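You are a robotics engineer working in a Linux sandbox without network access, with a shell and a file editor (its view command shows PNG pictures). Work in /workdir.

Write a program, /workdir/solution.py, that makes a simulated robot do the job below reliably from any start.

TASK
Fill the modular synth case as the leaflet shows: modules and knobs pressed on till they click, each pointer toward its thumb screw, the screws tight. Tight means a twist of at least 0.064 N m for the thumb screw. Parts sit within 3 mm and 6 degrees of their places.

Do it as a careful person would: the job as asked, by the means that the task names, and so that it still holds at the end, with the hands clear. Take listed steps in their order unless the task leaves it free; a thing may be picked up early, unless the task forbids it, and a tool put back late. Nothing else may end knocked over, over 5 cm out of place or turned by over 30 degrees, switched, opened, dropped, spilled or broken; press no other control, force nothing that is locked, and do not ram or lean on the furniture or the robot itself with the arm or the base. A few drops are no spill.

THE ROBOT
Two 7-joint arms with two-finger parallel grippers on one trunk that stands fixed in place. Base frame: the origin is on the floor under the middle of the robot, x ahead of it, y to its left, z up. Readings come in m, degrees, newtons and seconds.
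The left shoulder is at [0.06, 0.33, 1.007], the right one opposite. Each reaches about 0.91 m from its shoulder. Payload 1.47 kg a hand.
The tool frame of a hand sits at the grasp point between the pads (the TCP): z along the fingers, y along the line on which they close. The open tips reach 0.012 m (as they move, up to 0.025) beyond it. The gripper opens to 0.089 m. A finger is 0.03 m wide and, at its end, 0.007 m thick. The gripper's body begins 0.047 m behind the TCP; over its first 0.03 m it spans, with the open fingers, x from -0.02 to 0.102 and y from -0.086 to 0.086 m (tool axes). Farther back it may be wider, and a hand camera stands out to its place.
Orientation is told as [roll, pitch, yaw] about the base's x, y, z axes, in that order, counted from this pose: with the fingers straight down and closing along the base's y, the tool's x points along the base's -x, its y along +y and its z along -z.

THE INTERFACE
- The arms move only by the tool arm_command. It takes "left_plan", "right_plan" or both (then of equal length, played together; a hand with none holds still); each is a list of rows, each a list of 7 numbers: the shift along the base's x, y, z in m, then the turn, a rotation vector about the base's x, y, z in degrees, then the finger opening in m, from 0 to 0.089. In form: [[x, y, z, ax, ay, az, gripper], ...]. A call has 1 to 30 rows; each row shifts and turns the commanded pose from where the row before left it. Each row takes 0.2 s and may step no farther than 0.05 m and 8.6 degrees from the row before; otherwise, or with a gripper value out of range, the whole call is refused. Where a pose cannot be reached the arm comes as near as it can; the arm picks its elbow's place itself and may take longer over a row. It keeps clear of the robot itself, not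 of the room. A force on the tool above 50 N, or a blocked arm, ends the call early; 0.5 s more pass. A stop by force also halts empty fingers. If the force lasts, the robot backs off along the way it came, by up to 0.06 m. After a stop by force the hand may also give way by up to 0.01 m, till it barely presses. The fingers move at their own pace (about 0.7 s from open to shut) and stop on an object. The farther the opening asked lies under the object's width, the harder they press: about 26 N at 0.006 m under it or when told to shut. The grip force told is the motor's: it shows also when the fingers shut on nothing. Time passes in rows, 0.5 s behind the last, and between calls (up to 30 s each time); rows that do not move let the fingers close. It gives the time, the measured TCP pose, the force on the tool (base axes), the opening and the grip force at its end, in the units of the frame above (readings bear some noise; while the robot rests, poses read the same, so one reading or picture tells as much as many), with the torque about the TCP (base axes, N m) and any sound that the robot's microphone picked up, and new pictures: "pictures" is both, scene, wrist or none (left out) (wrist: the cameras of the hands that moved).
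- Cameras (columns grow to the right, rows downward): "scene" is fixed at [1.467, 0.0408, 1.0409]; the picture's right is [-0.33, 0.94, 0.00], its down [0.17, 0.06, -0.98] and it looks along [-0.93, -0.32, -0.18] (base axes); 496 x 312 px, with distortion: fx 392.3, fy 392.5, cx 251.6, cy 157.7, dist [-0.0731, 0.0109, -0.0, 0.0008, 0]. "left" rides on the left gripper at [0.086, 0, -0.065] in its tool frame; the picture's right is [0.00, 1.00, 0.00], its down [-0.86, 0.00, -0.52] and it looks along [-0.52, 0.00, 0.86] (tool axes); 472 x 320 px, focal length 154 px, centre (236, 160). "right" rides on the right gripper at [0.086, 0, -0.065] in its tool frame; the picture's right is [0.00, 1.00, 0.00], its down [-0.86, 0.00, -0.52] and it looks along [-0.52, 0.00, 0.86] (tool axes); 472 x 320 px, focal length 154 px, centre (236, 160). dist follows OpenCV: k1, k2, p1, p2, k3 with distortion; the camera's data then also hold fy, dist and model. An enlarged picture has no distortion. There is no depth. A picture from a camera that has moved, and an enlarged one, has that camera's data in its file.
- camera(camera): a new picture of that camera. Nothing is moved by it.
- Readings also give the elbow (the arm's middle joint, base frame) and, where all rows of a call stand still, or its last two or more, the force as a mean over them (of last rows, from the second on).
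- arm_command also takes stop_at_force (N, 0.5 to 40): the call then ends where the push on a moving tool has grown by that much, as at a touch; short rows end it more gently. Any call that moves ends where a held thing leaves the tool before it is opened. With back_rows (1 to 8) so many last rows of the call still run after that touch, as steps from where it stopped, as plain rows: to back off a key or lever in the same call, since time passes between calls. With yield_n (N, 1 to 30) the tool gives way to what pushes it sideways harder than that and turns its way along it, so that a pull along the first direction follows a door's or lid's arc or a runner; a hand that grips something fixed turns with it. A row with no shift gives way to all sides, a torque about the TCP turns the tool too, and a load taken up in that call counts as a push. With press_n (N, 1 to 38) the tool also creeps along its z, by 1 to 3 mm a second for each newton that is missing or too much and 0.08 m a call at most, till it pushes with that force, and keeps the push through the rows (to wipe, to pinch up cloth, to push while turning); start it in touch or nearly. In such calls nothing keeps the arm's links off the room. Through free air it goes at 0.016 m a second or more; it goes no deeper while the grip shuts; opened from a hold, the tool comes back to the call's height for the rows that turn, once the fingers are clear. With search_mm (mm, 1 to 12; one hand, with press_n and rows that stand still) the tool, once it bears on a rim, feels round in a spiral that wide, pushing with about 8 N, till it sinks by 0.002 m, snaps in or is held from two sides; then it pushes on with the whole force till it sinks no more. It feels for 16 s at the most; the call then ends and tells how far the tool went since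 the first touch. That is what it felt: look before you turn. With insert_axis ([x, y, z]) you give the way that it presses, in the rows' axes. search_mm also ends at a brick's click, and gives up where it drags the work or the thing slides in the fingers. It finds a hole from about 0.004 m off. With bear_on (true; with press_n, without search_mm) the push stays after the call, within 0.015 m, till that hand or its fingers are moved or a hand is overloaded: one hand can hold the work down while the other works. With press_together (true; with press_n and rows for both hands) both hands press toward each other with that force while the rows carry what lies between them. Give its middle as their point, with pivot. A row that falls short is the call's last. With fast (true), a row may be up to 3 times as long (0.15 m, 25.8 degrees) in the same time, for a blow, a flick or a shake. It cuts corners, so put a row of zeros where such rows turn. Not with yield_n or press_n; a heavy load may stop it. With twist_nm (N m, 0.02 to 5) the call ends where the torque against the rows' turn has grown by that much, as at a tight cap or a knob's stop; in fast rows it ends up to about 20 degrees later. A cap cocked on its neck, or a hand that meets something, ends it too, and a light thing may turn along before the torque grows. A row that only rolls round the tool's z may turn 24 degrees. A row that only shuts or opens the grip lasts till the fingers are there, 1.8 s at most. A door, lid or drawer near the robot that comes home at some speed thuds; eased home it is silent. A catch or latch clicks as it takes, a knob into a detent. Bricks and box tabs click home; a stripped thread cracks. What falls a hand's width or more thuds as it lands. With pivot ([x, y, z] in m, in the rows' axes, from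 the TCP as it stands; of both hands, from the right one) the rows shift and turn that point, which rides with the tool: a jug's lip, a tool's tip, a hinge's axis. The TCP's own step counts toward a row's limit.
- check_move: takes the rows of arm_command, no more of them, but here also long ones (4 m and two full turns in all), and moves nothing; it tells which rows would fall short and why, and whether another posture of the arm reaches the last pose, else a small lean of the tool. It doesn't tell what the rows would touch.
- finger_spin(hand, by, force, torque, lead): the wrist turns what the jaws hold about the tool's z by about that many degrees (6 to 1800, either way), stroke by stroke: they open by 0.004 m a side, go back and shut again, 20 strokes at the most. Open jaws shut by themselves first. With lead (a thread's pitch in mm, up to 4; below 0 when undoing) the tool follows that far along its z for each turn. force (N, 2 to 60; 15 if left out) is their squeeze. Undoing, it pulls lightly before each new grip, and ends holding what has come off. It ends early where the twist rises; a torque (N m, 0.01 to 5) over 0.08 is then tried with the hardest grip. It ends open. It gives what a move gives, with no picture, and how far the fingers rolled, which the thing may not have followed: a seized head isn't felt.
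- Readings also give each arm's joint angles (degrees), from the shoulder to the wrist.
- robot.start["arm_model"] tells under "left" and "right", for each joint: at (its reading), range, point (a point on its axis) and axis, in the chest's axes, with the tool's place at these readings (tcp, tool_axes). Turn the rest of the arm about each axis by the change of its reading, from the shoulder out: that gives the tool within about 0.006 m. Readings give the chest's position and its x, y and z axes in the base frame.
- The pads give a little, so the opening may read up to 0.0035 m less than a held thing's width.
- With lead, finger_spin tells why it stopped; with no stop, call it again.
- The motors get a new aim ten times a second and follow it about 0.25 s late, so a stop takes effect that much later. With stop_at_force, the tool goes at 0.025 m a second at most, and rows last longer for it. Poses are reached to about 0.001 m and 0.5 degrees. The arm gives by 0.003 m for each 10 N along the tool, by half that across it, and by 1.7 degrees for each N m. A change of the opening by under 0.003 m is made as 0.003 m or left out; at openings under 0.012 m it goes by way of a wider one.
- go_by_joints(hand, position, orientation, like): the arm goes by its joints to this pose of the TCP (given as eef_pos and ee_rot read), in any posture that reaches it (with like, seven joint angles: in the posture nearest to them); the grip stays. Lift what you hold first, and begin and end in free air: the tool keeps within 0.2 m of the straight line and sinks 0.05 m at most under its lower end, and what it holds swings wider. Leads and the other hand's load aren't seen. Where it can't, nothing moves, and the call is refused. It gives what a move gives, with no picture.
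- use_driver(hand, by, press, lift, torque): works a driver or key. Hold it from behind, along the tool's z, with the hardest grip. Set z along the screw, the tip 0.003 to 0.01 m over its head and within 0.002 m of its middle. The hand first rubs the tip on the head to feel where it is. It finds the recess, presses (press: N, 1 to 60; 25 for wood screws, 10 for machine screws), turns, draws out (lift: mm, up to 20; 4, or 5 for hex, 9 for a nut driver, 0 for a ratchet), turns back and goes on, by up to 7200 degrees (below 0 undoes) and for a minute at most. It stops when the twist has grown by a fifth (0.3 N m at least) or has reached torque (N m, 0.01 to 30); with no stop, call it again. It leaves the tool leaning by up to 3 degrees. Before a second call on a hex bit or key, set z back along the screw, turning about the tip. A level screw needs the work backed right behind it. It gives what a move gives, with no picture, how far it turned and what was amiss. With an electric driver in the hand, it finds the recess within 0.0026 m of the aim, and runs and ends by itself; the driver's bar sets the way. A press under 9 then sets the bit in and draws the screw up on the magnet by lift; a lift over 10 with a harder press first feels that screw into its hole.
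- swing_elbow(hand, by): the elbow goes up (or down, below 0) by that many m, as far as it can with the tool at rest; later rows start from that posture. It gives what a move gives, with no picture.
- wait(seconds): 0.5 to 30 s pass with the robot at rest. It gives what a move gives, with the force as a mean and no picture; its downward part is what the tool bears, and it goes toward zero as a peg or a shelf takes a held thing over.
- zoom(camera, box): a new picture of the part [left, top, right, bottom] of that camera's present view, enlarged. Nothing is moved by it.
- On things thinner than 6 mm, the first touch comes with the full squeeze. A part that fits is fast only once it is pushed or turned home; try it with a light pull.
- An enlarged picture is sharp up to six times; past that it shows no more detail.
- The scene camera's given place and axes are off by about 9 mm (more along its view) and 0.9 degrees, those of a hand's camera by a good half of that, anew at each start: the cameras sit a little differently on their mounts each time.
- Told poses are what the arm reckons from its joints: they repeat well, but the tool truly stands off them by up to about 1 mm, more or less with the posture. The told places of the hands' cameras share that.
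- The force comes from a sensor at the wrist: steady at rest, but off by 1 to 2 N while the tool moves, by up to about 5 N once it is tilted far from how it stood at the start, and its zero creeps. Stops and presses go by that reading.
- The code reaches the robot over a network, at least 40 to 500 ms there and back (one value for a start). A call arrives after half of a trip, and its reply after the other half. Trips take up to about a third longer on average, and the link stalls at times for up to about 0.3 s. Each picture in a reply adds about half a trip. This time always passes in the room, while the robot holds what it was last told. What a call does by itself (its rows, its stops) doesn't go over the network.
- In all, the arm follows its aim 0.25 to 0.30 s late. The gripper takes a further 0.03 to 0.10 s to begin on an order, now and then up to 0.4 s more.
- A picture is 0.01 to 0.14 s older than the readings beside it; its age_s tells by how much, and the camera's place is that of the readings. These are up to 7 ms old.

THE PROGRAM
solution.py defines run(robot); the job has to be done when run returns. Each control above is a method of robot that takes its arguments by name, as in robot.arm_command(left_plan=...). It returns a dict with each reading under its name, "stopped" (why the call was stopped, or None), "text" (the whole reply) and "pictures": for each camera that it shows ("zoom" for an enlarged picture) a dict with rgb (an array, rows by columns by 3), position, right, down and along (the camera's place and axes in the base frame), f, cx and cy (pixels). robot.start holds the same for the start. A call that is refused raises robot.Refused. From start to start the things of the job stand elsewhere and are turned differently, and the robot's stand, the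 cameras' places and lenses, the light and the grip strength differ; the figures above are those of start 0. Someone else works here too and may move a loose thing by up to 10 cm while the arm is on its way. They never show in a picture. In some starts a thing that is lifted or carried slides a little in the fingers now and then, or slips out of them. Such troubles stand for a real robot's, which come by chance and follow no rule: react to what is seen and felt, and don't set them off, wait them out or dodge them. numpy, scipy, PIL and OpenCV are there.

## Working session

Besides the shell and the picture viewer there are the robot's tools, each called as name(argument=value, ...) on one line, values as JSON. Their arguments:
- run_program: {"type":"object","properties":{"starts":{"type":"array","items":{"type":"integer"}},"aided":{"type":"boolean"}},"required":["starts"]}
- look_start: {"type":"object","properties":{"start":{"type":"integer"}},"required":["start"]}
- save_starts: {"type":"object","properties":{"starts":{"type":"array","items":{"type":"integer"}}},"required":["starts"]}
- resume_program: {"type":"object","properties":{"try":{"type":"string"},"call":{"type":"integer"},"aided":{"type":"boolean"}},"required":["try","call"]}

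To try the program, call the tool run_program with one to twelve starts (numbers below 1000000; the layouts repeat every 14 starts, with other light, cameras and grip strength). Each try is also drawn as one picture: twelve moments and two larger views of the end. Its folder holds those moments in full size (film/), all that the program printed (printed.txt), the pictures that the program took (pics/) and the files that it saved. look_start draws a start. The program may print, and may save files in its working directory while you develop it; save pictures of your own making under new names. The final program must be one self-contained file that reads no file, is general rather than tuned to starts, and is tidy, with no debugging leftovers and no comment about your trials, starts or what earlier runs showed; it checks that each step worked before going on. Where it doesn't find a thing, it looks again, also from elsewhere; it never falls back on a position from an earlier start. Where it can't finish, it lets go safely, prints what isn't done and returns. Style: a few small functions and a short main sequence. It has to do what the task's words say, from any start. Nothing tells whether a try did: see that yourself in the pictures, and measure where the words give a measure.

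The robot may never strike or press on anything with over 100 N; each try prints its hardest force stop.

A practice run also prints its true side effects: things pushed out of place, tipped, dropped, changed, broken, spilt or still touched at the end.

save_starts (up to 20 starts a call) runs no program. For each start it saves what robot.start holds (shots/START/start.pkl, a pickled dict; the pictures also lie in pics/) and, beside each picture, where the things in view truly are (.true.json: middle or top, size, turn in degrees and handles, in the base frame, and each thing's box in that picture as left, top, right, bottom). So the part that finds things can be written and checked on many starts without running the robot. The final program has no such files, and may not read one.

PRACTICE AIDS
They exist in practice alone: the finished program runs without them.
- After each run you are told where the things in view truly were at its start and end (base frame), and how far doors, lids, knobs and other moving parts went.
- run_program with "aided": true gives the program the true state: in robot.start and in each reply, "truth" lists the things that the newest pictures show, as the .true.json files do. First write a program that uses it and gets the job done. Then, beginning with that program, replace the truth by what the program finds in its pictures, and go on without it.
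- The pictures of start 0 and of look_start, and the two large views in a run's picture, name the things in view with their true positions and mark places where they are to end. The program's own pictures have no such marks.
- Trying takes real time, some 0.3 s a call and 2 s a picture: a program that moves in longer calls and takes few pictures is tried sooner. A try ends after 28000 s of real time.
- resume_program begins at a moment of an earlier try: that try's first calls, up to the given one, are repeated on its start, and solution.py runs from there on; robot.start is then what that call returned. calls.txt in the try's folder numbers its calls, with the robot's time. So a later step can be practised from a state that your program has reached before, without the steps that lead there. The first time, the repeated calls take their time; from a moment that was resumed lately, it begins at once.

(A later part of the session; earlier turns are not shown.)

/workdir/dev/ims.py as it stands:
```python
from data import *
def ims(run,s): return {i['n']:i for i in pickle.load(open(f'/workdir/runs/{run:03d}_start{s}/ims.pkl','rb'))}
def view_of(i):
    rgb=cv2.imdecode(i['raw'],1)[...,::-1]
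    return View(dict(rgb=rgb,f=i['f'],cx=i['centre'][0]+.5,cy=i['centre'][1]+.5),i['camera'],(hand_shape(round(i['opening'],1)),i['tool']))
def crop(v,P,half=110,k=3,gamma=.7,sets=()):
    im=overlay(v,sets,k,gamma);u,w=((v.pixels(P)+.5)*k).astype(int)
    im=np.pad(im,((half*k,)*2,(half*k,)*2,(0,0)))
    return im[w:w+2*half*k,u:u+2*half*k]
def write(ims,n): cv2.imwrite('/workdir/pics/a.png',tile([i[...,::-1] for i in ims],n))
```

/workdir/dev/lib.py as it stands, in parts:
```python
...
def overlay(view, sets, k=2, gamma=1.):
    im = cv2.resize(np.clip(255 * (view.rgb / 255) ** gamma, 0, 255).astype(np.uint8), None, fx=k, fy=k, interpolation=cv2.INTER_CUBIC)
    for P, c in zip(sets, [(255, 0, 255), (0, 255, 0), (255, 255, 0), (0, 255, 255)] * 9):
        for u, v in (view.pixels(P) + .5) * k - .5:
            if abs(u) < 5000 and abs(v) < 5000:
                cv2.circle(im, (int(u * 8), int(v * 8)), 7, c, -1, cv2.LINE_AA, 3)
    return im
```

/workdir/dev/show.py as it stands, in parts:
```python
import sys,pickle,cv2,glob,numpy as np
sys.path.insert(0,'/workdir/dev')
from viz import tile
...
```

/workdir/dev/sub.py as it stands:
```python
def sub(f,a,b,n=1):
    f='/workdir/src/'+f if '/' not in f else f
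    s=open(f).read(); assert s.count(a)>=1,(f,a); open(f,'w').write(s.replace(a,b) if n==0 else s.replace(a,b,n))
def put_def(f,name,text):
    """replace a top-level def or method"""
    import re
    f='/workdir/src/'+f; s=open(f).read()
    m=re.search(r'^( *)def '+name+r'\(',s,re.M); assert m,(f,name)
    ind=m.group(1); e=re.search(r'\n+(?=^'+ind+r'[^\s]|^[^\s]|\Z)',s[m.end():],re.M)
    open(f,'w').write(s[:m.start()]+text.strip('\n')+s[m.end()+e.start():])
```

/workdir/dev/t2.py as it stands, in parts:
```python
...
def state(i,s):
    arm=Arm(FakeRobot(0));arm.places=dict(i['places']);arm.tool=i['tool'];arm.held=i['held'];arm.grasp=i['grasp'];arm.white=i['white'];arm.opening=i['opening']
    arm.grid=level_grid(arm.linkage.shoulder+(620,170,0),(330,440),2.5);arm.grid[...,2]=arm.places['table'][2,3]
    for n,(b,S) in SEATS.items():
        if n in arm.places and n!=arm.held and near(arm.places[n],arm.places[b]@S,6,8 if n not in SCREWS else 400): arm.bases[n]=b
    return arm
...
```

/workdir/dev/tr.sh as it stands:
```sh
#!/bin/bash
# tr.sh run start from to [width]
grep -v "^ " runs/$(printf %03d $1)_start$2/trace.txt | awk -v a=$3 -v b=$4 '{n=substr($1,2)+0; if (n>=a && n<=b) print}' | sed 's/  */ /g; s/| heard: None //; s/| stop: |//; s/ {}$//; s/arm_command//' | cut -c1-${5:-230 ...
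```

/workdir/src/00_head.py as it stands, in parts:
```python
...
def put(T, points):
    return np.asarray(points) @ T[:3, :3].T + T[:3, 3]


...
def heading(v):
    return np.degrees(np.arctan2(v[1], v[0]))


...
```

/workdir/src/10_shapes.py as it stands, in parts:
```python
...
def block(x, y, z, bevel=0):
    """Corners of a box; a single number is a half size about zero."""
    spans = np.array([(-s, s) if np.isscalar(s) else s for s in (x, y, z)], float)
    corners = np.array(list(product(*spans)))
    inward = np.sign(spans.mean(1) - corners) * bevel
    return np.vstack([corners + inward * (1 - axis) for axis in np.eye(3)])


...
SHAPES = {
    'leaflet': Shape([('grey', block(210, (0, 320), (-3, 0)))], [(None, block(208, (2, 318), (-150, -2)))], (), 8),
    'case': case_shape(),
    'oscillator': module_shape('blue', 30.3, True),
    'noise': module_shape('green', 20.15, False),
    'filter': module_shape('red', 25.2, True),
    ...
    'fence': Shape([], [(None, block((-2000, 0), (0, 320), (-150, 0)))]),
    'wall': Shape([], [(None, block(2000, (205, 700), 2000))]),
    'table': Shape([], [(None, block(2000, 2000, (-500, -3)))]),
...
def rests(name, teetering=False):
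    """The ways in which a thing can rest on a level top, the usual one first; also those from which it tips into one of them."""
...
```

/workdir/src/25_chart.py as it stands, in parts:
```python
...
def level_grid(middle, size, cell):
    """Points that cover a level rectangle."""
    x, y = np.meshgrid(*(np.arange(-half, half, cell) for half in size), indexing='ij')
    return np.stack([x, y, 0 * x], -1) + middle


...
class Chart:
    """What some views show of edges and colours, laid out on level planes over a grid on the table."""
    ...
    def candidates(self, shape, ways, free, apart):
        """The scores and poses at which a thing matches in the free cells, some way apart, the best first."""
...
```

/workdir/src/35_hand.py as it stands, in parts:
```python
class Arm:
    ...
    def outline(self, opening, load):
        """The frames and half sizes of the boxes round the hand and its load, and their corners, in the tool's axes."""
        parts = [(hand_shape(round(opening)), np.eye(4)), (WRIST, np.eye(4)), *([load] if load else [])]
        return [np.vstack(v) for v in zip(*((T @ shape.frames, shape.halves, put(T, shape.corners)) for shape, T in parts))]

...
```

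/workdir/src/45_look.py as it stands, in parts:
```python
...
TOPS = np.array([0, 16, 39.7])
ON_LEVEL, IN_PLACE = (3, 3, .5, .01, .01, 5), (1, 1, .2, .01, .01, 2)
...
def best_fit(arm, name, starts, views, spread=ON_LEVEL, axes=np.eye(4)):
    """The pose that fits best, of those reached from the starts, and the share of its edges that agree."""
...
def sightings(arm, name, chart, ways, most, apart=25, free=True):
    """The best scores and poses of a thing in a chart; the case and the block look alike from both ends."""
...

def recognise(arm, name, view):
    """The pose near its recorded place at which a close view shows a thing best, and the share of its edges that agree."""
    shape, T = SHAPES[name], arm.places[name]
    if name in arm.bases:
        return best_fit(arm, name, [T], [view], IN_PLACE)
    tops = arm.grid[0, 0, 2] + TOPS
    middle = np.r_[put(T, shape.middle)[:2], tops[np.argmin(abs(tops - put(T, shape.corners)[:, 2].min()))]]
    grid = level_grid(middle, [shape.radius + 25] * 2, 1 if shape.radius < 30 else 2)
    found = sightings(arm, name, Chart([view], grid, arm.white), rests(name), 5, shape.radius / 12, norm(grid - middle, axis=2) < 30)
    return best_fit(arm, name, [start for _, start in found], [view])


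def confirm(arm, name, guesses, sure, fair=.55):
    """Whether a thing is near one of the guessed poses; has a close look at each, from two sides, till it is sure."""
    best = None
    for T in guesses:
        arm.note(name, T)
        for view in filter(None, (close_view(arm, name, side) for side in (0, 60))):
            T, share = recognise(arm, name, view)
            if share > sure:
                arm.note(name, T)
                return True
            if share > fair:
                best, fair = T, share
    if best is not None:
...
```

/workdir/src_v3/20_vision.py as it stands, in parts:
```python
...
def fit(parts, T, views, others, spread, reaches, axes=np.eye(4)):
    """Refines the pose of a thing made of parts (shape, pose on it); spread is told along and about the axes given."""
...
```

run_program(starts=[14,17,20,22,16,25])

```text
start 14: the program ran to its end; ended at 1905 s after 813 calls; force stops 0; side effects: none; picture: runs/024_start14/film.png
truly, at the start (base frame, m): modular synth case middle [0.758, -0.198, 0.752], turned -63.0 degrees; oscillator module middle [0.587, -0.245, 0.756], turned -178.0 degrees; noise module middle [0.921, -0.282, 0.756], turned 174.0 degrees; filter module middle [0.479, -0.23, 0.756], turned -155.0 degrees; thumb screw middle [0.628, -0.421, 0.738], turned -29.0 degrees; thumb screw middle [0.679, -0.392, 0.738], turned 66.0 degrees; thumb screw middle [0.578, -0.42, 0.738], turned 106.0 degrees; blue knob middle [0.499, -0.454, 0.738], turned 6.0 degrees; red knob middle [0.422, -0.411, 0.738], turned -91.0 degrees; screw block middle [0.525, -0.372, 0.738], turned 180.0 degrees; modular synth leaflet middle [0.693, -0.582, 0.863], turned -180.0 degrees
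truly, at the end (base frame, m): modular synth case middle [0.68, -0.188, 0.752], turned -64.0 degrees; oscillator module middle [0.659, -0.147, 0.764], turned -63.0 degrees; noise module middle [0.682, -0.192, 0.764], turned -63.0 degrees; filter module middle [0.702, -0.234, 0.764], turned -64.0 degrees; thumb screw middle [0.709, -0.122, 0.773], turned 91.0 degrees; thumb screw middle [0.732, -0.168, 0.773], turned 115.0 degrees; thumb screw middle [0.727, -0.238, 0.778], turned 73.0 degrees; blue knob middle [0.499, -0.454, 0.738], turned 6.0 degrees; red knob middle [0.422, -0.411, 0.738], turned -91.0 degrees; screw block middle [0.522, -0.372, 0.738], turned 179.0 degrees
Stopped, as the screw 3 was not found. Not done: screw 3, blue knob, red knob
{'oscillator': [-0.0, 0.1, 0.3], 'noise': [0.4, -0.3, 0.3], 'filter': [0.2, -0.2, -0.4], 'screw 1': [1.2, 0.5, 0.1], 'screw 2': [1.5, -0.5, -0.1]}
troubles: ['[75] go_by_joints was refused: it found no way there; nothing moved', '[98] go_by_joints was refused: it found no way there; nothing moved', '[176] DROP filter', '[176] dropped', '[324] the screw 2 is no longer where it was', '[520] DROP screw 3', '[520] dropped', '[571] the fingers did not get the screw 3', '[623] the screw 3 is no longer where it was', '[668] the screw 3 was not found', '[715] the screw 3 was not found', '[762] the screw 3 was not found', '[808] the screw 3 was not found'] clock 1904.8 calls 813

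start 17: the program ran to its end; ended at 843 s after 343 calls; force stops 0; side effects: none; picture: runs/024_start17/film.png
truly, at the start (base frame, m): modular synth case middle [0.741, -0.107, 0.752], turned 2.0 degrees; oscillator module middle [0.569, -0.068, 0.756], turned -177.0 degrees; noise module middle [0.71, -0.235, 0.75], turned 87.0 degrees; filter module middle [0.489, -0.065, 0.756], turned -176.0 degrees; thumb screw middle [0.832, -0.312, 0.738], turned -153.0 degrees; thumb screw middle [0.56, -0.341, 0.738], turned -165.0 degrees; thumb screw middle [0.471, -0.328, 0.738], turned -176.0 degrees; blue knob middle [0.441, -0.37, 0.738], turned 97.0 degrees; red knob middle [0.722, -0.298, 0.738], turned 63.0 degrees; modular synth leaflet middle [0.69, -0.484, 0.863], turned 180.0 degrees; screw block middle [0.525, -0.272, 0.738], turned 180.0 degrees
truly, at the end (base frame, m): modular synth case middle [0.741, -0.107, 0.752], turned 2.0 degrees; oscillator module middle [0.588, -0.095, 0.78], turned 92.0 degrees; noise module middle [0.71, -0.235, 0.75], turned 87.0 degrees; filter module middle [0.489, -0.065, 0.756], turned -176.0 degrees; thumb screw middle [0.832, -0.312, 0.738], turned -153.0 degrees; thumb screw middle [0.56, -0.341, 0.738], turned -165.0 degrees; thumb screw middle [0.471, -0.328, 0.738], turned -176.0 degrees; blue knob middle [0.441, -0.37, 0.738], turned 97.0 degrees; red knob middle [0.722, -0.298, 0.738], turned 63.0 degrees; screw block middle [0.525, -0.272, 0.738], turned 180.0 degrees; modular synth leaflet middle [0.69, -0.484, 0.863], turned 180.0 degrees
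Stopped, as the oscillator is no longer where it was. Not done: oscillator, noise, filter, screw 1, screw 2, screw 3, blue knob, red knob
None
troubles: ['[42] DROP oscillator', '[42] dropped', '[91] the oscillator is no longer where it was', '[140] the oscillator is no longer where it was', '[189] the oscillator is no longer where it was', '[239] the oscillator is no longer where it was', '[289] a move was stopped in row 3 : the force on the tool changed by as much as was asked', '[338] the oscillator is no longer where it was'] clock 842.7 calls 343

start 20: the program ran to its end; ended at 1336 s after 564 calls; force stops 0; side effects: none; picture: runs/024_start20/film.png
truly, at the start (base frame, m): modular synth case middle [0.748, -0.2, 0.752], turned -168.0 degrees; oscillator module middle [0.553, -0.169, 0.756], turned 177.0 degrees; noise module middle [0.929, -0.27, 0.756], turned 180.0 degrees; filter module middle [0.491, 0.006, 0.756], turned 157.0 degrees; thumb screw middle [0.532, -0.349, 0.738], turned -129.0 degrees; thumb screw middle [0.578, -0.329, 0.738], turned 161.0 degrees; thumb screw middle [0.718, -0.078, 0.738], turned -29.0 degrees; blue knob middle [0.703, -0.348, 0.738], turned -123.0 degrees; red knob middle [0.419, -0.259, 0.738], turned 69.0 degrees; screw block middle [0.525, -0.272, 0.738], turned 180.0 degrees; modular synth leaflet middle [0.69, -0.484, 0.863], turned 180.0 degrees
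truly, at the end (base frame, m): modular synth case middle [0.747, -0.2, 0.752], turned -168.0 degrees; oscillator module middle [0.792, -0.191, 0.764], turned -168.0 degrees; noise module middle [0.743, -0.201, 0.764], turned -168.0 degrees; filter module middle [0.698, -0.21, 0.764], turned -169.0 degrees; thumb screw middle [0.523, -0.057, 0.738], turned -121.0 degrees; thumb screw middle [0.578, -0.329, 0.738], turned 161.0 degrees; thumb screw middle [0.482, 0.016, 0.738], turned 120.0 degrees; blue knob middle [0.703, -0.348, 0.738], turned -123.0 degrees; red knob middle [0.419, -0.259, 0.738], turned 69.0 degrees; screw block middle [0.525, -0.273, 0.738], turned 180.0 degrees; modular synth leaflet middle [0.69, -0.484, 0.863], turned 180.0 degrees
Stopped, as the screw 1 was not found. Not done: screw 1, screw 2, screw 3, blue knob, red knob
{'oscillator': [-0.1, 0.0, -0.1], 'noise': [0.1, -0.3, 0.4], 'filter': [-0.5, -0.1, -0.6]}
troubles: ['[105] a move was stopped in row 1 : the held thing left the tool', '[186] the screw 1 is no longer where it was', '[230] DROP screw 1', '[230] dropped', '[324] the screw 1 is no longer where it was', '[416] the screw 1 is no longer where it was', '[465] the screw 1 was not found', '[512] the screw 1 was not found', '[559] the screw 1 was not found'] clock 1335.6 calls 564

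start 22: the program ran to its end; ended at 802 s after 332 calls; force stops 0; side effects: none; picture: runs/024_start22/film.png
truly, at the start (base frame, m): modular synth case middle [0.726, -0.079, 0.752], turned 77.0 degrees; oscillator module middle [0.583, -0.073, 0.756], turned 176.0 degrees; noise module middle [0.87, -0.296, 0.75], turned 112.0 degrees; filter module middle [0.458, -0.156, 0.756], turned 170.0 degrees; thumb screw middle [0.556, 0.036, 0.738], turned 178.0 degrees; thumb screw middle [0.632, -0.282, 0.738], turned -8.0 degrees; thumb screw middle [0.761, -0.349, 0.738], turned -48.0 degrees; blue knob middle [0.726, -0.268, 0.738], turned 171.0 degrees; red knob middle [0.626, -0.339, 0.738], turned 124.0 degrees; modular synth leaflet middle [0.7, -0.484, 0.863], turned 180.0 degrees; screw block middle [0.525, -0.272, 0.738], turned 180.0 degrees
truly, at the end (base frame, m): modular synth case middle [0.726, -0.079, 0.752], turned 77.0 degrees; oscillator module middle [0.716, -0.128, 0.789], turned 82.0 degrees; noise module middle [0.87, -0.296, 0.75], turned 112.0 degrees; filter module middle [0.458, -0.156, 0.756], turned 170.0 degrees; thumb screw middle [0.556, 0.036, 0.738], turned 178.0 degrees; thumb screw middle [0.632, -0.282, 0.738], turned -8.0 degrees; thumb screw middle [0.761, -0.349, 0.738], turned -48.0 degrees; blue knob middle [0.726, -0.268, 0.738], turned 171.0 degrees; red knob middle [0.626, -0.339, 0.738], turned 124.0 degrees; screw block middle [0.525, -0.272, 0.738], turned 180.0 degrees; modular synth leaflet middle [0.7, -0.484, 0.863], turned 180.0 degrees
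Stopped, as the fingers missed the oscillator. Not done: oscillator, noise, filter, screw 1, screw 2, screw 3, blue knob, red knob
None
troubles: ['[42] DROP oscillator', '[42] dropped', '[87] the oscillator was not found', '[132] the oscillator was not found', '[177] the oscillator is out of reach', '[226] the fingers missed the oscillator', '[276] the fingers missed the oscillator', '[326] the fingers missed the oscillator'] clock 802.0 calls 332

start 16: the program ran to its end; ended at 1384 s after 699 calls; force stops 0; side effects: preamp leaflet was pushed out of place; scrap tray was pushed out of place; picture: runs/024_start16/film.png
truly, at the start (base frame, m): modular synth case middle [0.776, -0.121, 0.752], turned -180.0 degrees; oscillator module middle [0.617, 0.033, 0.756], turned -167.0 degrees; noise module middle [0.74, -0.263, 0.75], turned 90.0 degrees; filter module middle [0.502, 0.093, 0.756], turned -146.0 degrees; thumb screw middle [0.502, -0.28, 0.738], turned 21.0 degrees; thumb screw middle [0.606, -0.133, 0.738], turned -29.0 degrees; thumb screw middle [0.44, -0.231, 0.738], turned 97.0 degrees; blue knob middle [0.608, -0.268, 0.738], turned 128.0 degrees; red knob middle [0.57, -0.082, 0.738], turned 95.0 degrees; screw block middle [0.525, -0.222, 0.738], turned 180.0 degrees; modular synth leaflet middle [0.709, -0.43, 0.863], turned 179.0 degrees
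truly, at the end (base frame, m): modular synth case middle [0.776, -0.121, 0.752], turned -180.0 degrees; oscillator module middle [0.822, -0.121, 0.764], turned 180.0 degrees; noise module middle [0.771, -0.121, 0.764], turned 180.0 degrees; filter module middle [0.725, -0.121, 0.764], turned 179.0 degrees; thumb screw middle [0.502, -0.28, 0.738], turned 21.0 degrees; thumb screw middle [0.606, -0.133, 0.738], turned -29.0 degrees; thumb screw middle [0.525, -0.222, 0.748], turned 90.0 degrees; blue knob middle [0.608, -0.268, 0.738], turned 128.0 degrees; red knob middle [0.57, -0.082, 0.738], turned 95.0 degrees; screw block middle [0.525, -0.222, 0.738], turned -180.0 degrees
Stopped, as the screw 2 was not found. Not done: screw 1, screw 2, screw 3, blue knob, red knob
{'oscillator': [-0.4, 0.0, -0.3], 'noise': [-0.3, -0.3, 0.5], 'filter': [-0.2, -0.4, -0.9]}
troubles: ['[42] DROP oscillator', '[42] dropped', '[162] DROP filter', '[162] dropped', '[260] the screw 1 was not found', '[307] the screw 1 was not found', '[417] the screw 2 was not found', '[462] the screw 2 was not found', '[508] the screw 2 was not found', '[555] the screw 2 was not found', '[600] the screw 2 was not found', '[645] a move was stopped in row 24 : the arm was blocked (forearm on something outside)', '[694] the screw 2 was not found'] clock 1383.8 calls 699

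start 25: the program ran to its end; ended at 737 s after 342 calls; force stops 0; side effects: none; picture: runs/024_start25/film.png
truly, at the start (base frame, m): modular synth case middle [0.687, -0.316, 0.752], turned 88.0 degrees; oscillator module middle [0.671, -0.089, 0.756], turned -177.0 degrees; noise module middle [0.882, -0.22, 0.75], turned 51.0 degrees; filter module middle [0.545, -0.163, 0.756], turned -179.0 degrees; thumb screw middle [0.432, -0.412, 0.738], turned 162.0 degrees; thumb screw middle [0.498, -0.425, 0.738], turned 116.0 degrees; thumb screw middle [0.552, -0.31, 0.738], turned -13.0 degrees; blue knob middle [0.545, -0.431, 0.738], turned -17.0 degrees; red knob middle [0.546, -0.272, 0.738], turned 171.0 degrees; screw block middle [0.525, -0.372, 0.738], turned 180.0 degrees; modular synth leaflet middle [0.705, -0.57, 0.863], turned 178.0 degrees
truly, at the end (base frame, m): modular synth case middle [0.687, -0.316, 0.752], turned 88.0 degrees; oscillator module middle [0.694, -0.262, 0.794], turned 125.0 degrees; noise module middle [0.882, -0.22, 0.75], turned 51.0 degrees; filter module middle [0.545, -0.163, 0.756], turned -179.0 degrees; thumb screw middle [0.432, -0.412, 0.738], turned 162.0 degrees; thumb screw middle [0.498, -0.425, 0.738], turned 116.0 degrees; thumb screw middle [0.552, -0.31, 0.738], turned -13.0 degrees; blue knob middle [0.545, -0.431, 0.738], turned -17.0 degrees; red knob middle [0.546, -0.272, 0.738], turned 171.0 degrees; screw block middle [0.525, -0.372, 0.738], turned 180.0 degrees
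Stopped, as the oscillator is out of reach. Not done: oscillator, noise, filter, screw 1, screw 2, screw 3, blue knob, red knob
None
troubles: ['[42] DROP oscillator', '[42] dropped', '[112] the oscillator is out of reach', '[157] the oscillator is out of reach', '[202] the oscillator is out of reach', '[247] the oscillator is out of reach', '[292] the oscillator is out of reach', '[337] the oscillator is out of reach'] clock 736.9 calls 342
```

```bash
cd /workdir && grep "fit .* screw" runs/024_start16/trace.txt | awk '{n=substr($1,2)+0; if (n>200 && n<370) print}' | sed 's/  */ /g; s/ d \[.*//' | cut -c1-70 | paste - - | head -24; grep -h SWING runs/024*/trace.txt | sed 's/  */ /g; s/.*SWING//' | awk '{print}' | sort -t'v' -k2 -n | awk 'NR%4==0' | tail -22
```

```text
[220 t417] fit 117 screw 1 0.42 [ 498.9 -282.2 739.4]	[222 t421] fit 118 screw 1 0.37 [ 497.9 -280.5 739.4]
[239 t452] fit 119 screw 1 0.41 [ 497. -279.3 739.4]	[241 t456] fit 120 screw 1 0.34 [ 497.5 -280.6 739.4]
[243 t460] fit 121 screw 1 0.43 [866.2 -64.3 776.5]	[245 t463] fit 122 screw 1 0.36 [869.3 -64.1 779.2]
[249 t474] fit 123 screw 1 0.23 [ 501.1 -510.3 739.4]	[251 t478] fit 124 screw 1 0.24 [ 500.9 -508.6 739.5]
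[253 t482] fit 125 screw 1 0.44 [373. 96.7 736.9]	[255 t486] fit 126 screw 1 0.34 [374.9 103.3 739.5]
[258 t494] fit 127 screw 1 no candidate	[260 t498] fit 128 screw 1 no candidate
[269 t513] fit 130 screw 1 no candidate	[271 t516] fit 131 screw 1 no candidate
[288 t548] fit 132 screw 1 0.41 [ 498.3 -283. 739.4]	[290 t551] fit 133 screw 1 0.37 [ 496.9 -280.5 739.4]
[292 t555] fit 134 screw 1 0.28 [872.3 -66.4 779.2]	[294 t559] fit 135 screw 1 0.36 [865. -63.2 776.5]
[296 t563] fit 136 screw 1 0.45 [372.6 96.6 736.9]	[298 t567] fit 137 screw 1 0.30 [375.9 103.2 739.4]
[301 t575] fit 138 screw 1 no candidate	[303 t579] fit 139 screw 1 no candidate
[305 t585] fit 140 screw 1 0.14 [ 967.2 -305. 739.4]	[307 t589] fit 141 screw 1 0.25 [ 956.9 -303.4 739.4]
[315 t603] fit 143 screw 1 0.16 [ 987.8 -325.8 739.4]	[317 t607] fit 144 screw 1 0.17 [ 975. -307.6 739.4]
[335 t654] fit 153 screw 1 0.64 [ 438.2 -231.6 736.9]	[337 t660] fit 154 screw 1 0.40 [ 437. -227.1 739.4]
[339 t665] fit 155 screw 1 0.30 [ 933.8 -189.1 736.9]	[341 t668] fit 156 screw 1 0.26 [ 931.5 -188.1 739.4]
[343 t672] fit 157 screw 1 0.38 [874.7 -73.2 779.1]	[345 t675] fit 158 screw 1 0.30 [866.4 -65.3 779.1]
[347 t679] fit 159 screw 1 0.45 [373.5 94.5 736.9]	[349 t683] fit 160 screw 1 0.30 [375.1 101.1 739.4]
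[352 t690] fit 161 screw 1 0.46 [ 692.2 -174.2 776.6]	[354 t694] fit 162 screw 1 0.32 [ 676.6 -174.1 776.6]
[358 t703] fit 163 screw 1 0.90 [ 440. -231.3 737. ]	[365 t717] fit 164 screw 1 held 0.91 [ 527.3 -223.2 780. ]
 [ 27. -1. 28. 147. 0. 19. 0.] [ 55. -1. 0. 147. -0. 19. 0.] dev 1.0 room 85.0 leaf 117.0
 [ -5. -9. 24. 113. 4. 65. -4.] [ 21. -8. -0. 113. 0. 65. -0.] dev 2.0 room 204.0 leaf 204.0
 [ 30. -9. -25. 113. -4. 65. 4.] [ 3. -8. 0. 113. 0. 65. -0.] dev 2.0 room 82.0 leaf 82.0
 [-12. 4. 33. 134. -4. 28. 3.] [ 21. 3. -0. 134. 0. 28. -0.] dev 2.0 room 88.0 leaf 214.0
 [ 14. 13. 27. 101. -11. 33. 7.] [ 39. 12. 0. 101. 0. 32. -0.] dev 4.0 room 264.0 leaf 264.0
 [-21. 13. 36. 124. -15. 31. 10.] [ 15. 10. -0. 125. -0. 30. -0.] dev 6.0 room 79.0 leaf 95.0
 [ 42. 20. -30. 115. 17. 34. -12.] [ 13. 17. -0. 116. -0. 32. 0.] dev 7.0 room 78.0 leaf 78.0
 [-28. 32. 33. 98. -24. 42. -48.] [ -1. 27. 0. 99. 1. 39. -64.] dev 14.0 room 70.0 leaf 132.0
 [ 30. 80. -50. 44. -13. 41. 85.] [ 16. 73. -10. 41. -59. 51. 98.] dev 25.0 room 21.0 leaf 86.0
 [ -43. 57. 52. 88. 2. 76. -117.] [ -8. 38. 3. 85. 37. 90. -137.] dev 49.0 room 11.0 leaf 66.0
 [-42. 26. 57. 144. 19. -18. -46.] [ 17. 7. 3. 133. 92. 6. -100.] dev 50.0 room 8.0 leaf 131.0
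```

```bash
cd /workdir && dev/tr.sh 24 16 628 646 250 | grep -v "survey\|locate" | sed 's/ d \[.*//'; grep -h SWING runs/024*/trace.txt | sed 's/  */ /g' | awk '{if ($(NF-2)<8 || $NF<30) print}'; grep -h "leant\|F \[[-0-9.]*[0-9][0-9]\." runs/024_start16/trace.txt | cut -c1-200 | head
```

```text
[629 t1239] fit 268 screw 2 0.39 [ 497.9 -280.4 739.4]
[631 t1243] fit 269 screw 2 0.44 [865.5 -65.7 776.5]
[633 t1246] fit 270 screw 2 0.34 [868.9 -64.4 779.1]
[635 t1250] fit 271 screw 2 0.46 [373.3 75. 736.9]
[637 t1254] fit 272 screw 2 0.30 [374.9 103.8 739.5]
[639 t1258] SWING [ 19. 63. -20. 55. 26. 35. -12.] [ 9. 61. -0. 56. 0. 32. 0.] dev 7.0 room 37.0 leaf 88.0
[639 t1260] * go_by_joints {} | stop: F [0.3, -0.3, -0.2] T [0.09, 0.02, 0.01] p [0.8612, -0.2074, 0.8374] w 0.0696 q [8.9, 61.2, -0.3, 56.3, 0.3, 32.6, -0.1]
[640 t1260] fit 273 screw 2 0.32 [ 978.8 -202. 739.4]
[642 t1264] fit 274 screw 2 0.28 [ 956.7 -187.9 739.5]
[644 t1269] fit 275 screw 2 0.33 [ 394.8 -428.6 739.5]
[645 t1276] *  {} | stop: stopped in row 24 : the arm was blocked (forearm on something outside) F [0.3, -0.2, -0.2] T [0.06, 0.05, 0.0] p [0.3456, -0.4167, 0.8389] w 0.0696 q [14.3, -36.1, -41.9, 170.4, -44.1, 31.2, -30.2] {'the right forearm leant 
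[645 t1276] !! TROUBLE a move was stopped in row 24 (right hand): the arm was blocked (forearm on something outside); the commanded pose is now the measured one
[645 t1276] recover q [ 14. -36. -42. 170. -44. 31. -30.]
[646 t1277] let_go q [ 14. -36. -42. 170. -44. 31. -30.]
[98 t205] SWING [-41. 30. 53. 146. 4. -27. -36.] [ 18. 7. 0. 132. 114. 9. -123.] dev 91.0 room -13.0 leaf 118.0
[248 t472] SWING [106. 39. -87. 156. -49. 28. 133.] [ 20. 3. -1. 152. -79. 62. 151.] dev 107.0 room -3.0 leaf 40.0
[266 t506] SWING [ 37. -10. -25. 153. -11. 21. 8.] [ 13. -9. 0. 153. -0. 20. 0.] dev 2.0 room 27.0 leaf 27.0
[651 t1283] SWING [ 37. -9. -25. 153. -10. 21. 7.] [ 13. -8. 0. 153. -0. 20. 0.] dev 2.0 room 29.0 leaf 29.0
[656 t1294] SWING [ 2. -33. -30. 172. -30. 25. -48.] [-19. -30. 1. 173. 6. 23. -72.] dev 5.0 room 23.0 leaf 23.0
[645 t1276]   * arm_command {} | stop: stopped in row 24 : the arm was blocked (forearm on something outside) | heard: None F [0.3, -0.2, -0.2] T [0.06, 0.05, 0.0] p [0.3456, -0.4167, 0.8389] w 0.0696
```

View /workdir/runs/024_start16/film.png

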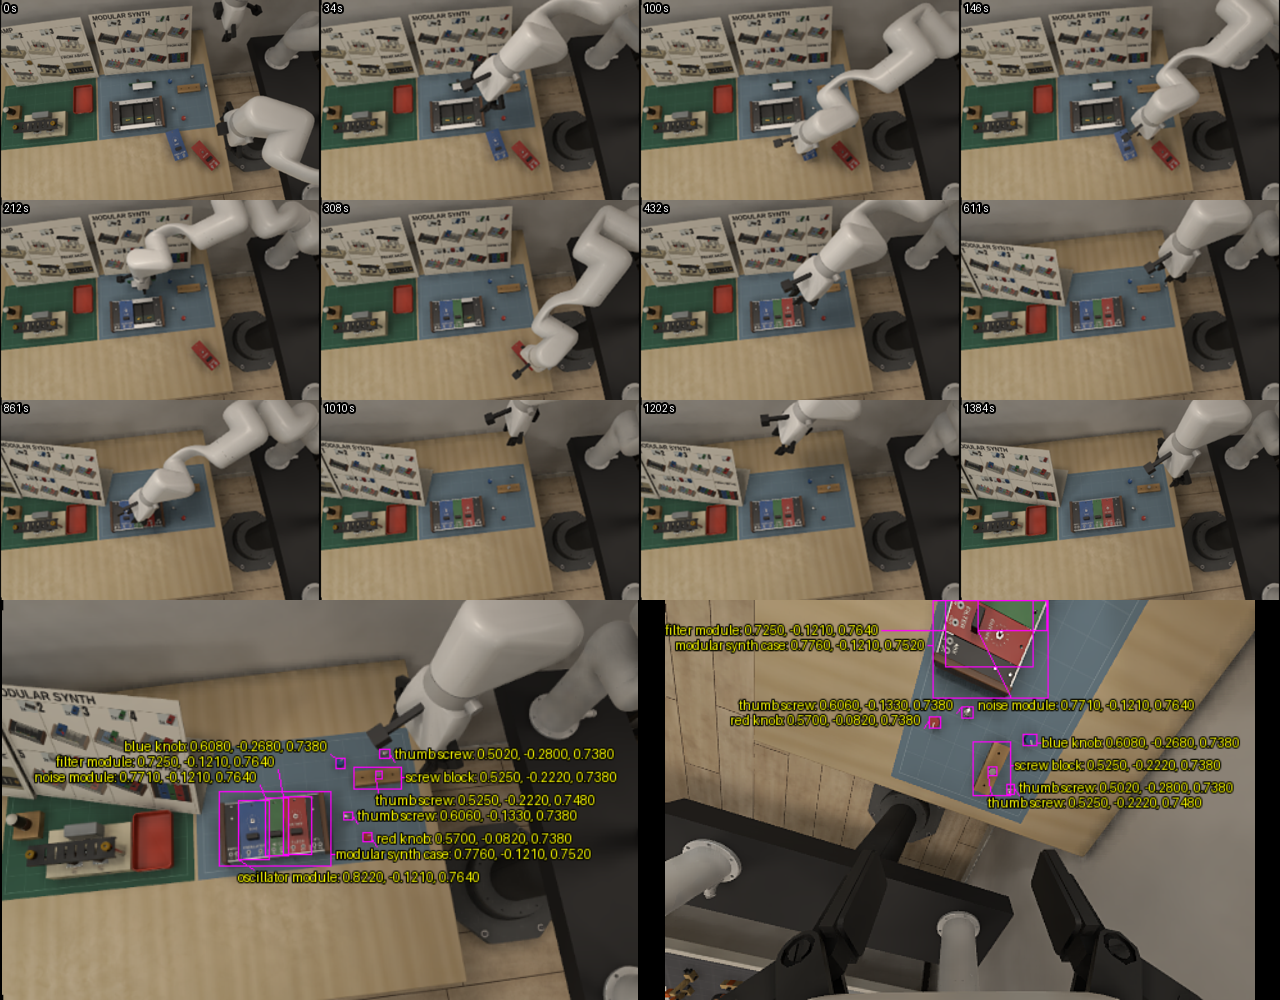

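```bash
cd /workdir && for s in 17 22 25; do grep "fit .* oscillator" runs/024_start$s/trace.txt | awk '{n=substr($1,2)+0; if (n>42 && n<56) print}' | sed 's/  */ /g; s/ d \[.*//' | cut -c1-70| head -3; grep "DROP" runs/024_start$s/trace.txt; done; cd dev; cat > t4.py <<'EOF'
from surv import *
out=[]
for s in (17,22,25):
    I=[i for i in ims(24,s).values() if i['name']=='oscillator' and not i['held']][2:4]
    out+=[view_of(i).rgb.astype(np.uint8) for i in I];print([i['n'] for i in I])
write(out,3)
EOF
python t4.py
```

```text
[50 t122] fit 51 oscillator 0.46 [599.7 -87.7 755.4]
[52 t126] fit 52 oscillator 0.49 [607.8 -94.4 755.4]
[42 t110] DROP oscillator 11 25 [642.6 -86.1 860. ]
[50 t119] fit 51 oscillator no candidate
[52 t123] fit 52 oscillator no candidate
[42 t107] DROP oscillator 15 16 [ 736.  -127.9  845. ]
[42 t97] DROP oscillator 12 19 [ 709.3 -296.9  844.8]
[51, 52]
[51, 52]
[58, 59]
```

View /workdir/pics/a.png

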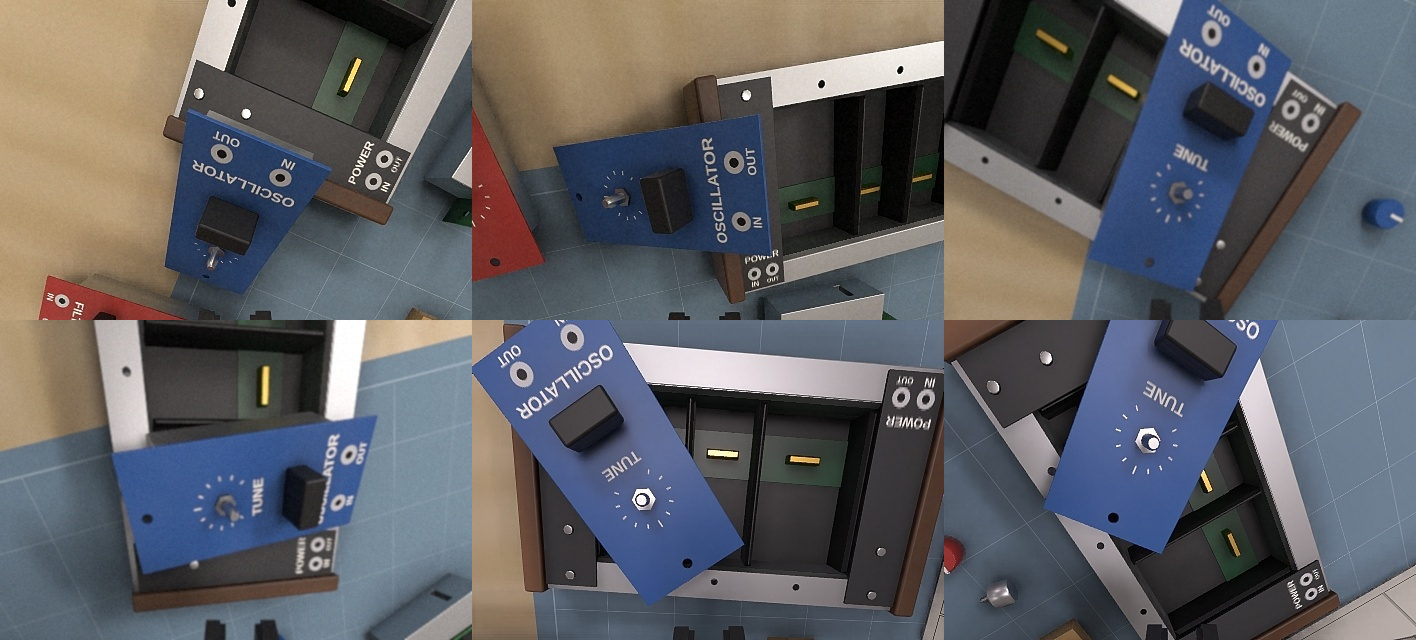

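```bash
cd /workdir && cat > /tmp/ed.py <<'EOF'
import sys; sys.path.insert(0,'/workdir/dev')
from sub import *
sub('10_shapes.py',"[(None, block(2000, (205, 700), 2000))]","[(None, block(2000, (205, 700), 2000)), (None, block(2000, (0, 205), (0, 4)))]")
put_def('45_look.py','recognise','''
def recognise(arm, name, view):
    """The pose near its recorded place at which a close view shows a thing best, and the share of its edges that agree."""
    shape, T = SHAPES[name], arm.places[name]
    if name in arm.bases:
        return best_fit(arm, name, [T], [view], IN_PLACE)
    tops = arm.grid[0, 0, 2] + TOPS
    middle = np.r_[put(T, shape.middle)[:2], tops[np.argmin(abs(tops - put(T, shape.corners)[:, 2].min()))]]
    chart = Chart([view], level_grid(middle, [shape.radius + 25] * 2, 1 if shape.radius < 30 else 2), arm.white)
    found = [s for way in rests(name) for s in sightings(arm, name, chart, [way], 4, shape.radius / 12, norm(chart.grid - middle, axis=2) < 30)]
    return best_fit(arm, name, [start for _, start in sorted(found, key=lambda s: -s[0])], [view])


def tumbled(arm, name, views):
    """The like for a thing that may lie on others or lean on them, by views from two sides."""
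    shape, T = SHAPES[name], arm.places[name]
    size, starts = shape.radius / 7, [T]
    for top, view in product(arm.grid[0, 0, 2] + np.arange(0, 40, 13), views):
        chart = Chart([view], level_grid(np.r_[put(T, shape.middle)[:2], top], [shape.radius + 25] * 2, 1 if size < 4 else 3), arm.white)
        starts += [start for _, start in islice(chart.candidates(shape, rests(name), True, size), 2)]
    spread = (size, size, 10, 20, 20, 10)
    starts = [fit([(shape, np.eye(4))], start, views, [], spread, size * np.array([1.5, 1, 1, .7, .5]))[0] for start in starts]
    return best_fit(arm, name, starts, views, spread)
''')
EOF
python /tmp/ed.py; cd dev; cat > t4.py <<'EOF'
from t2 import *
out=[]
for s,ns,tr in ((17,(51,52),(588,-95,780,92)),(22,(51,52),(716,-128,789,82)),(25,(58,59),(694,-262,794,125))):
    I=[ims(24,s)[n] for n in ns];arm=state(I[0],s);arm.bases={};V=[view_of(i) for i in I];t=time.time()
    T,sh=tumbled(arm,'oscillator',V);print(s,sh,put(T,SHAPES['oscillator'].middle).round(),heading(T[:3,0]).round(),np.degrees(np.arccos(T[2,2])).round(),tr,time.time()-t)
    out+=[overlay(v,[put(T,outline(SHAPES['oscillator'],T,v.camera[:3,3])[:,0])],1) for v in V]
write(out,3)
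EOF
python t4.py
```

```text
17 0.52106786 [588. -94. 774.] 91.0 6.0 (588, -95, 780, 92) 3.4609878063201904
22 0.7540974 [ 717. -128.  789.] 82.0 20.0 (716, -128, 789, 82) 3.1179161071777344
25 0.85993487 [ 693. -262.  793.] 125.0 6.0 (694, -262, 794, 125) 3.077075481414795
```

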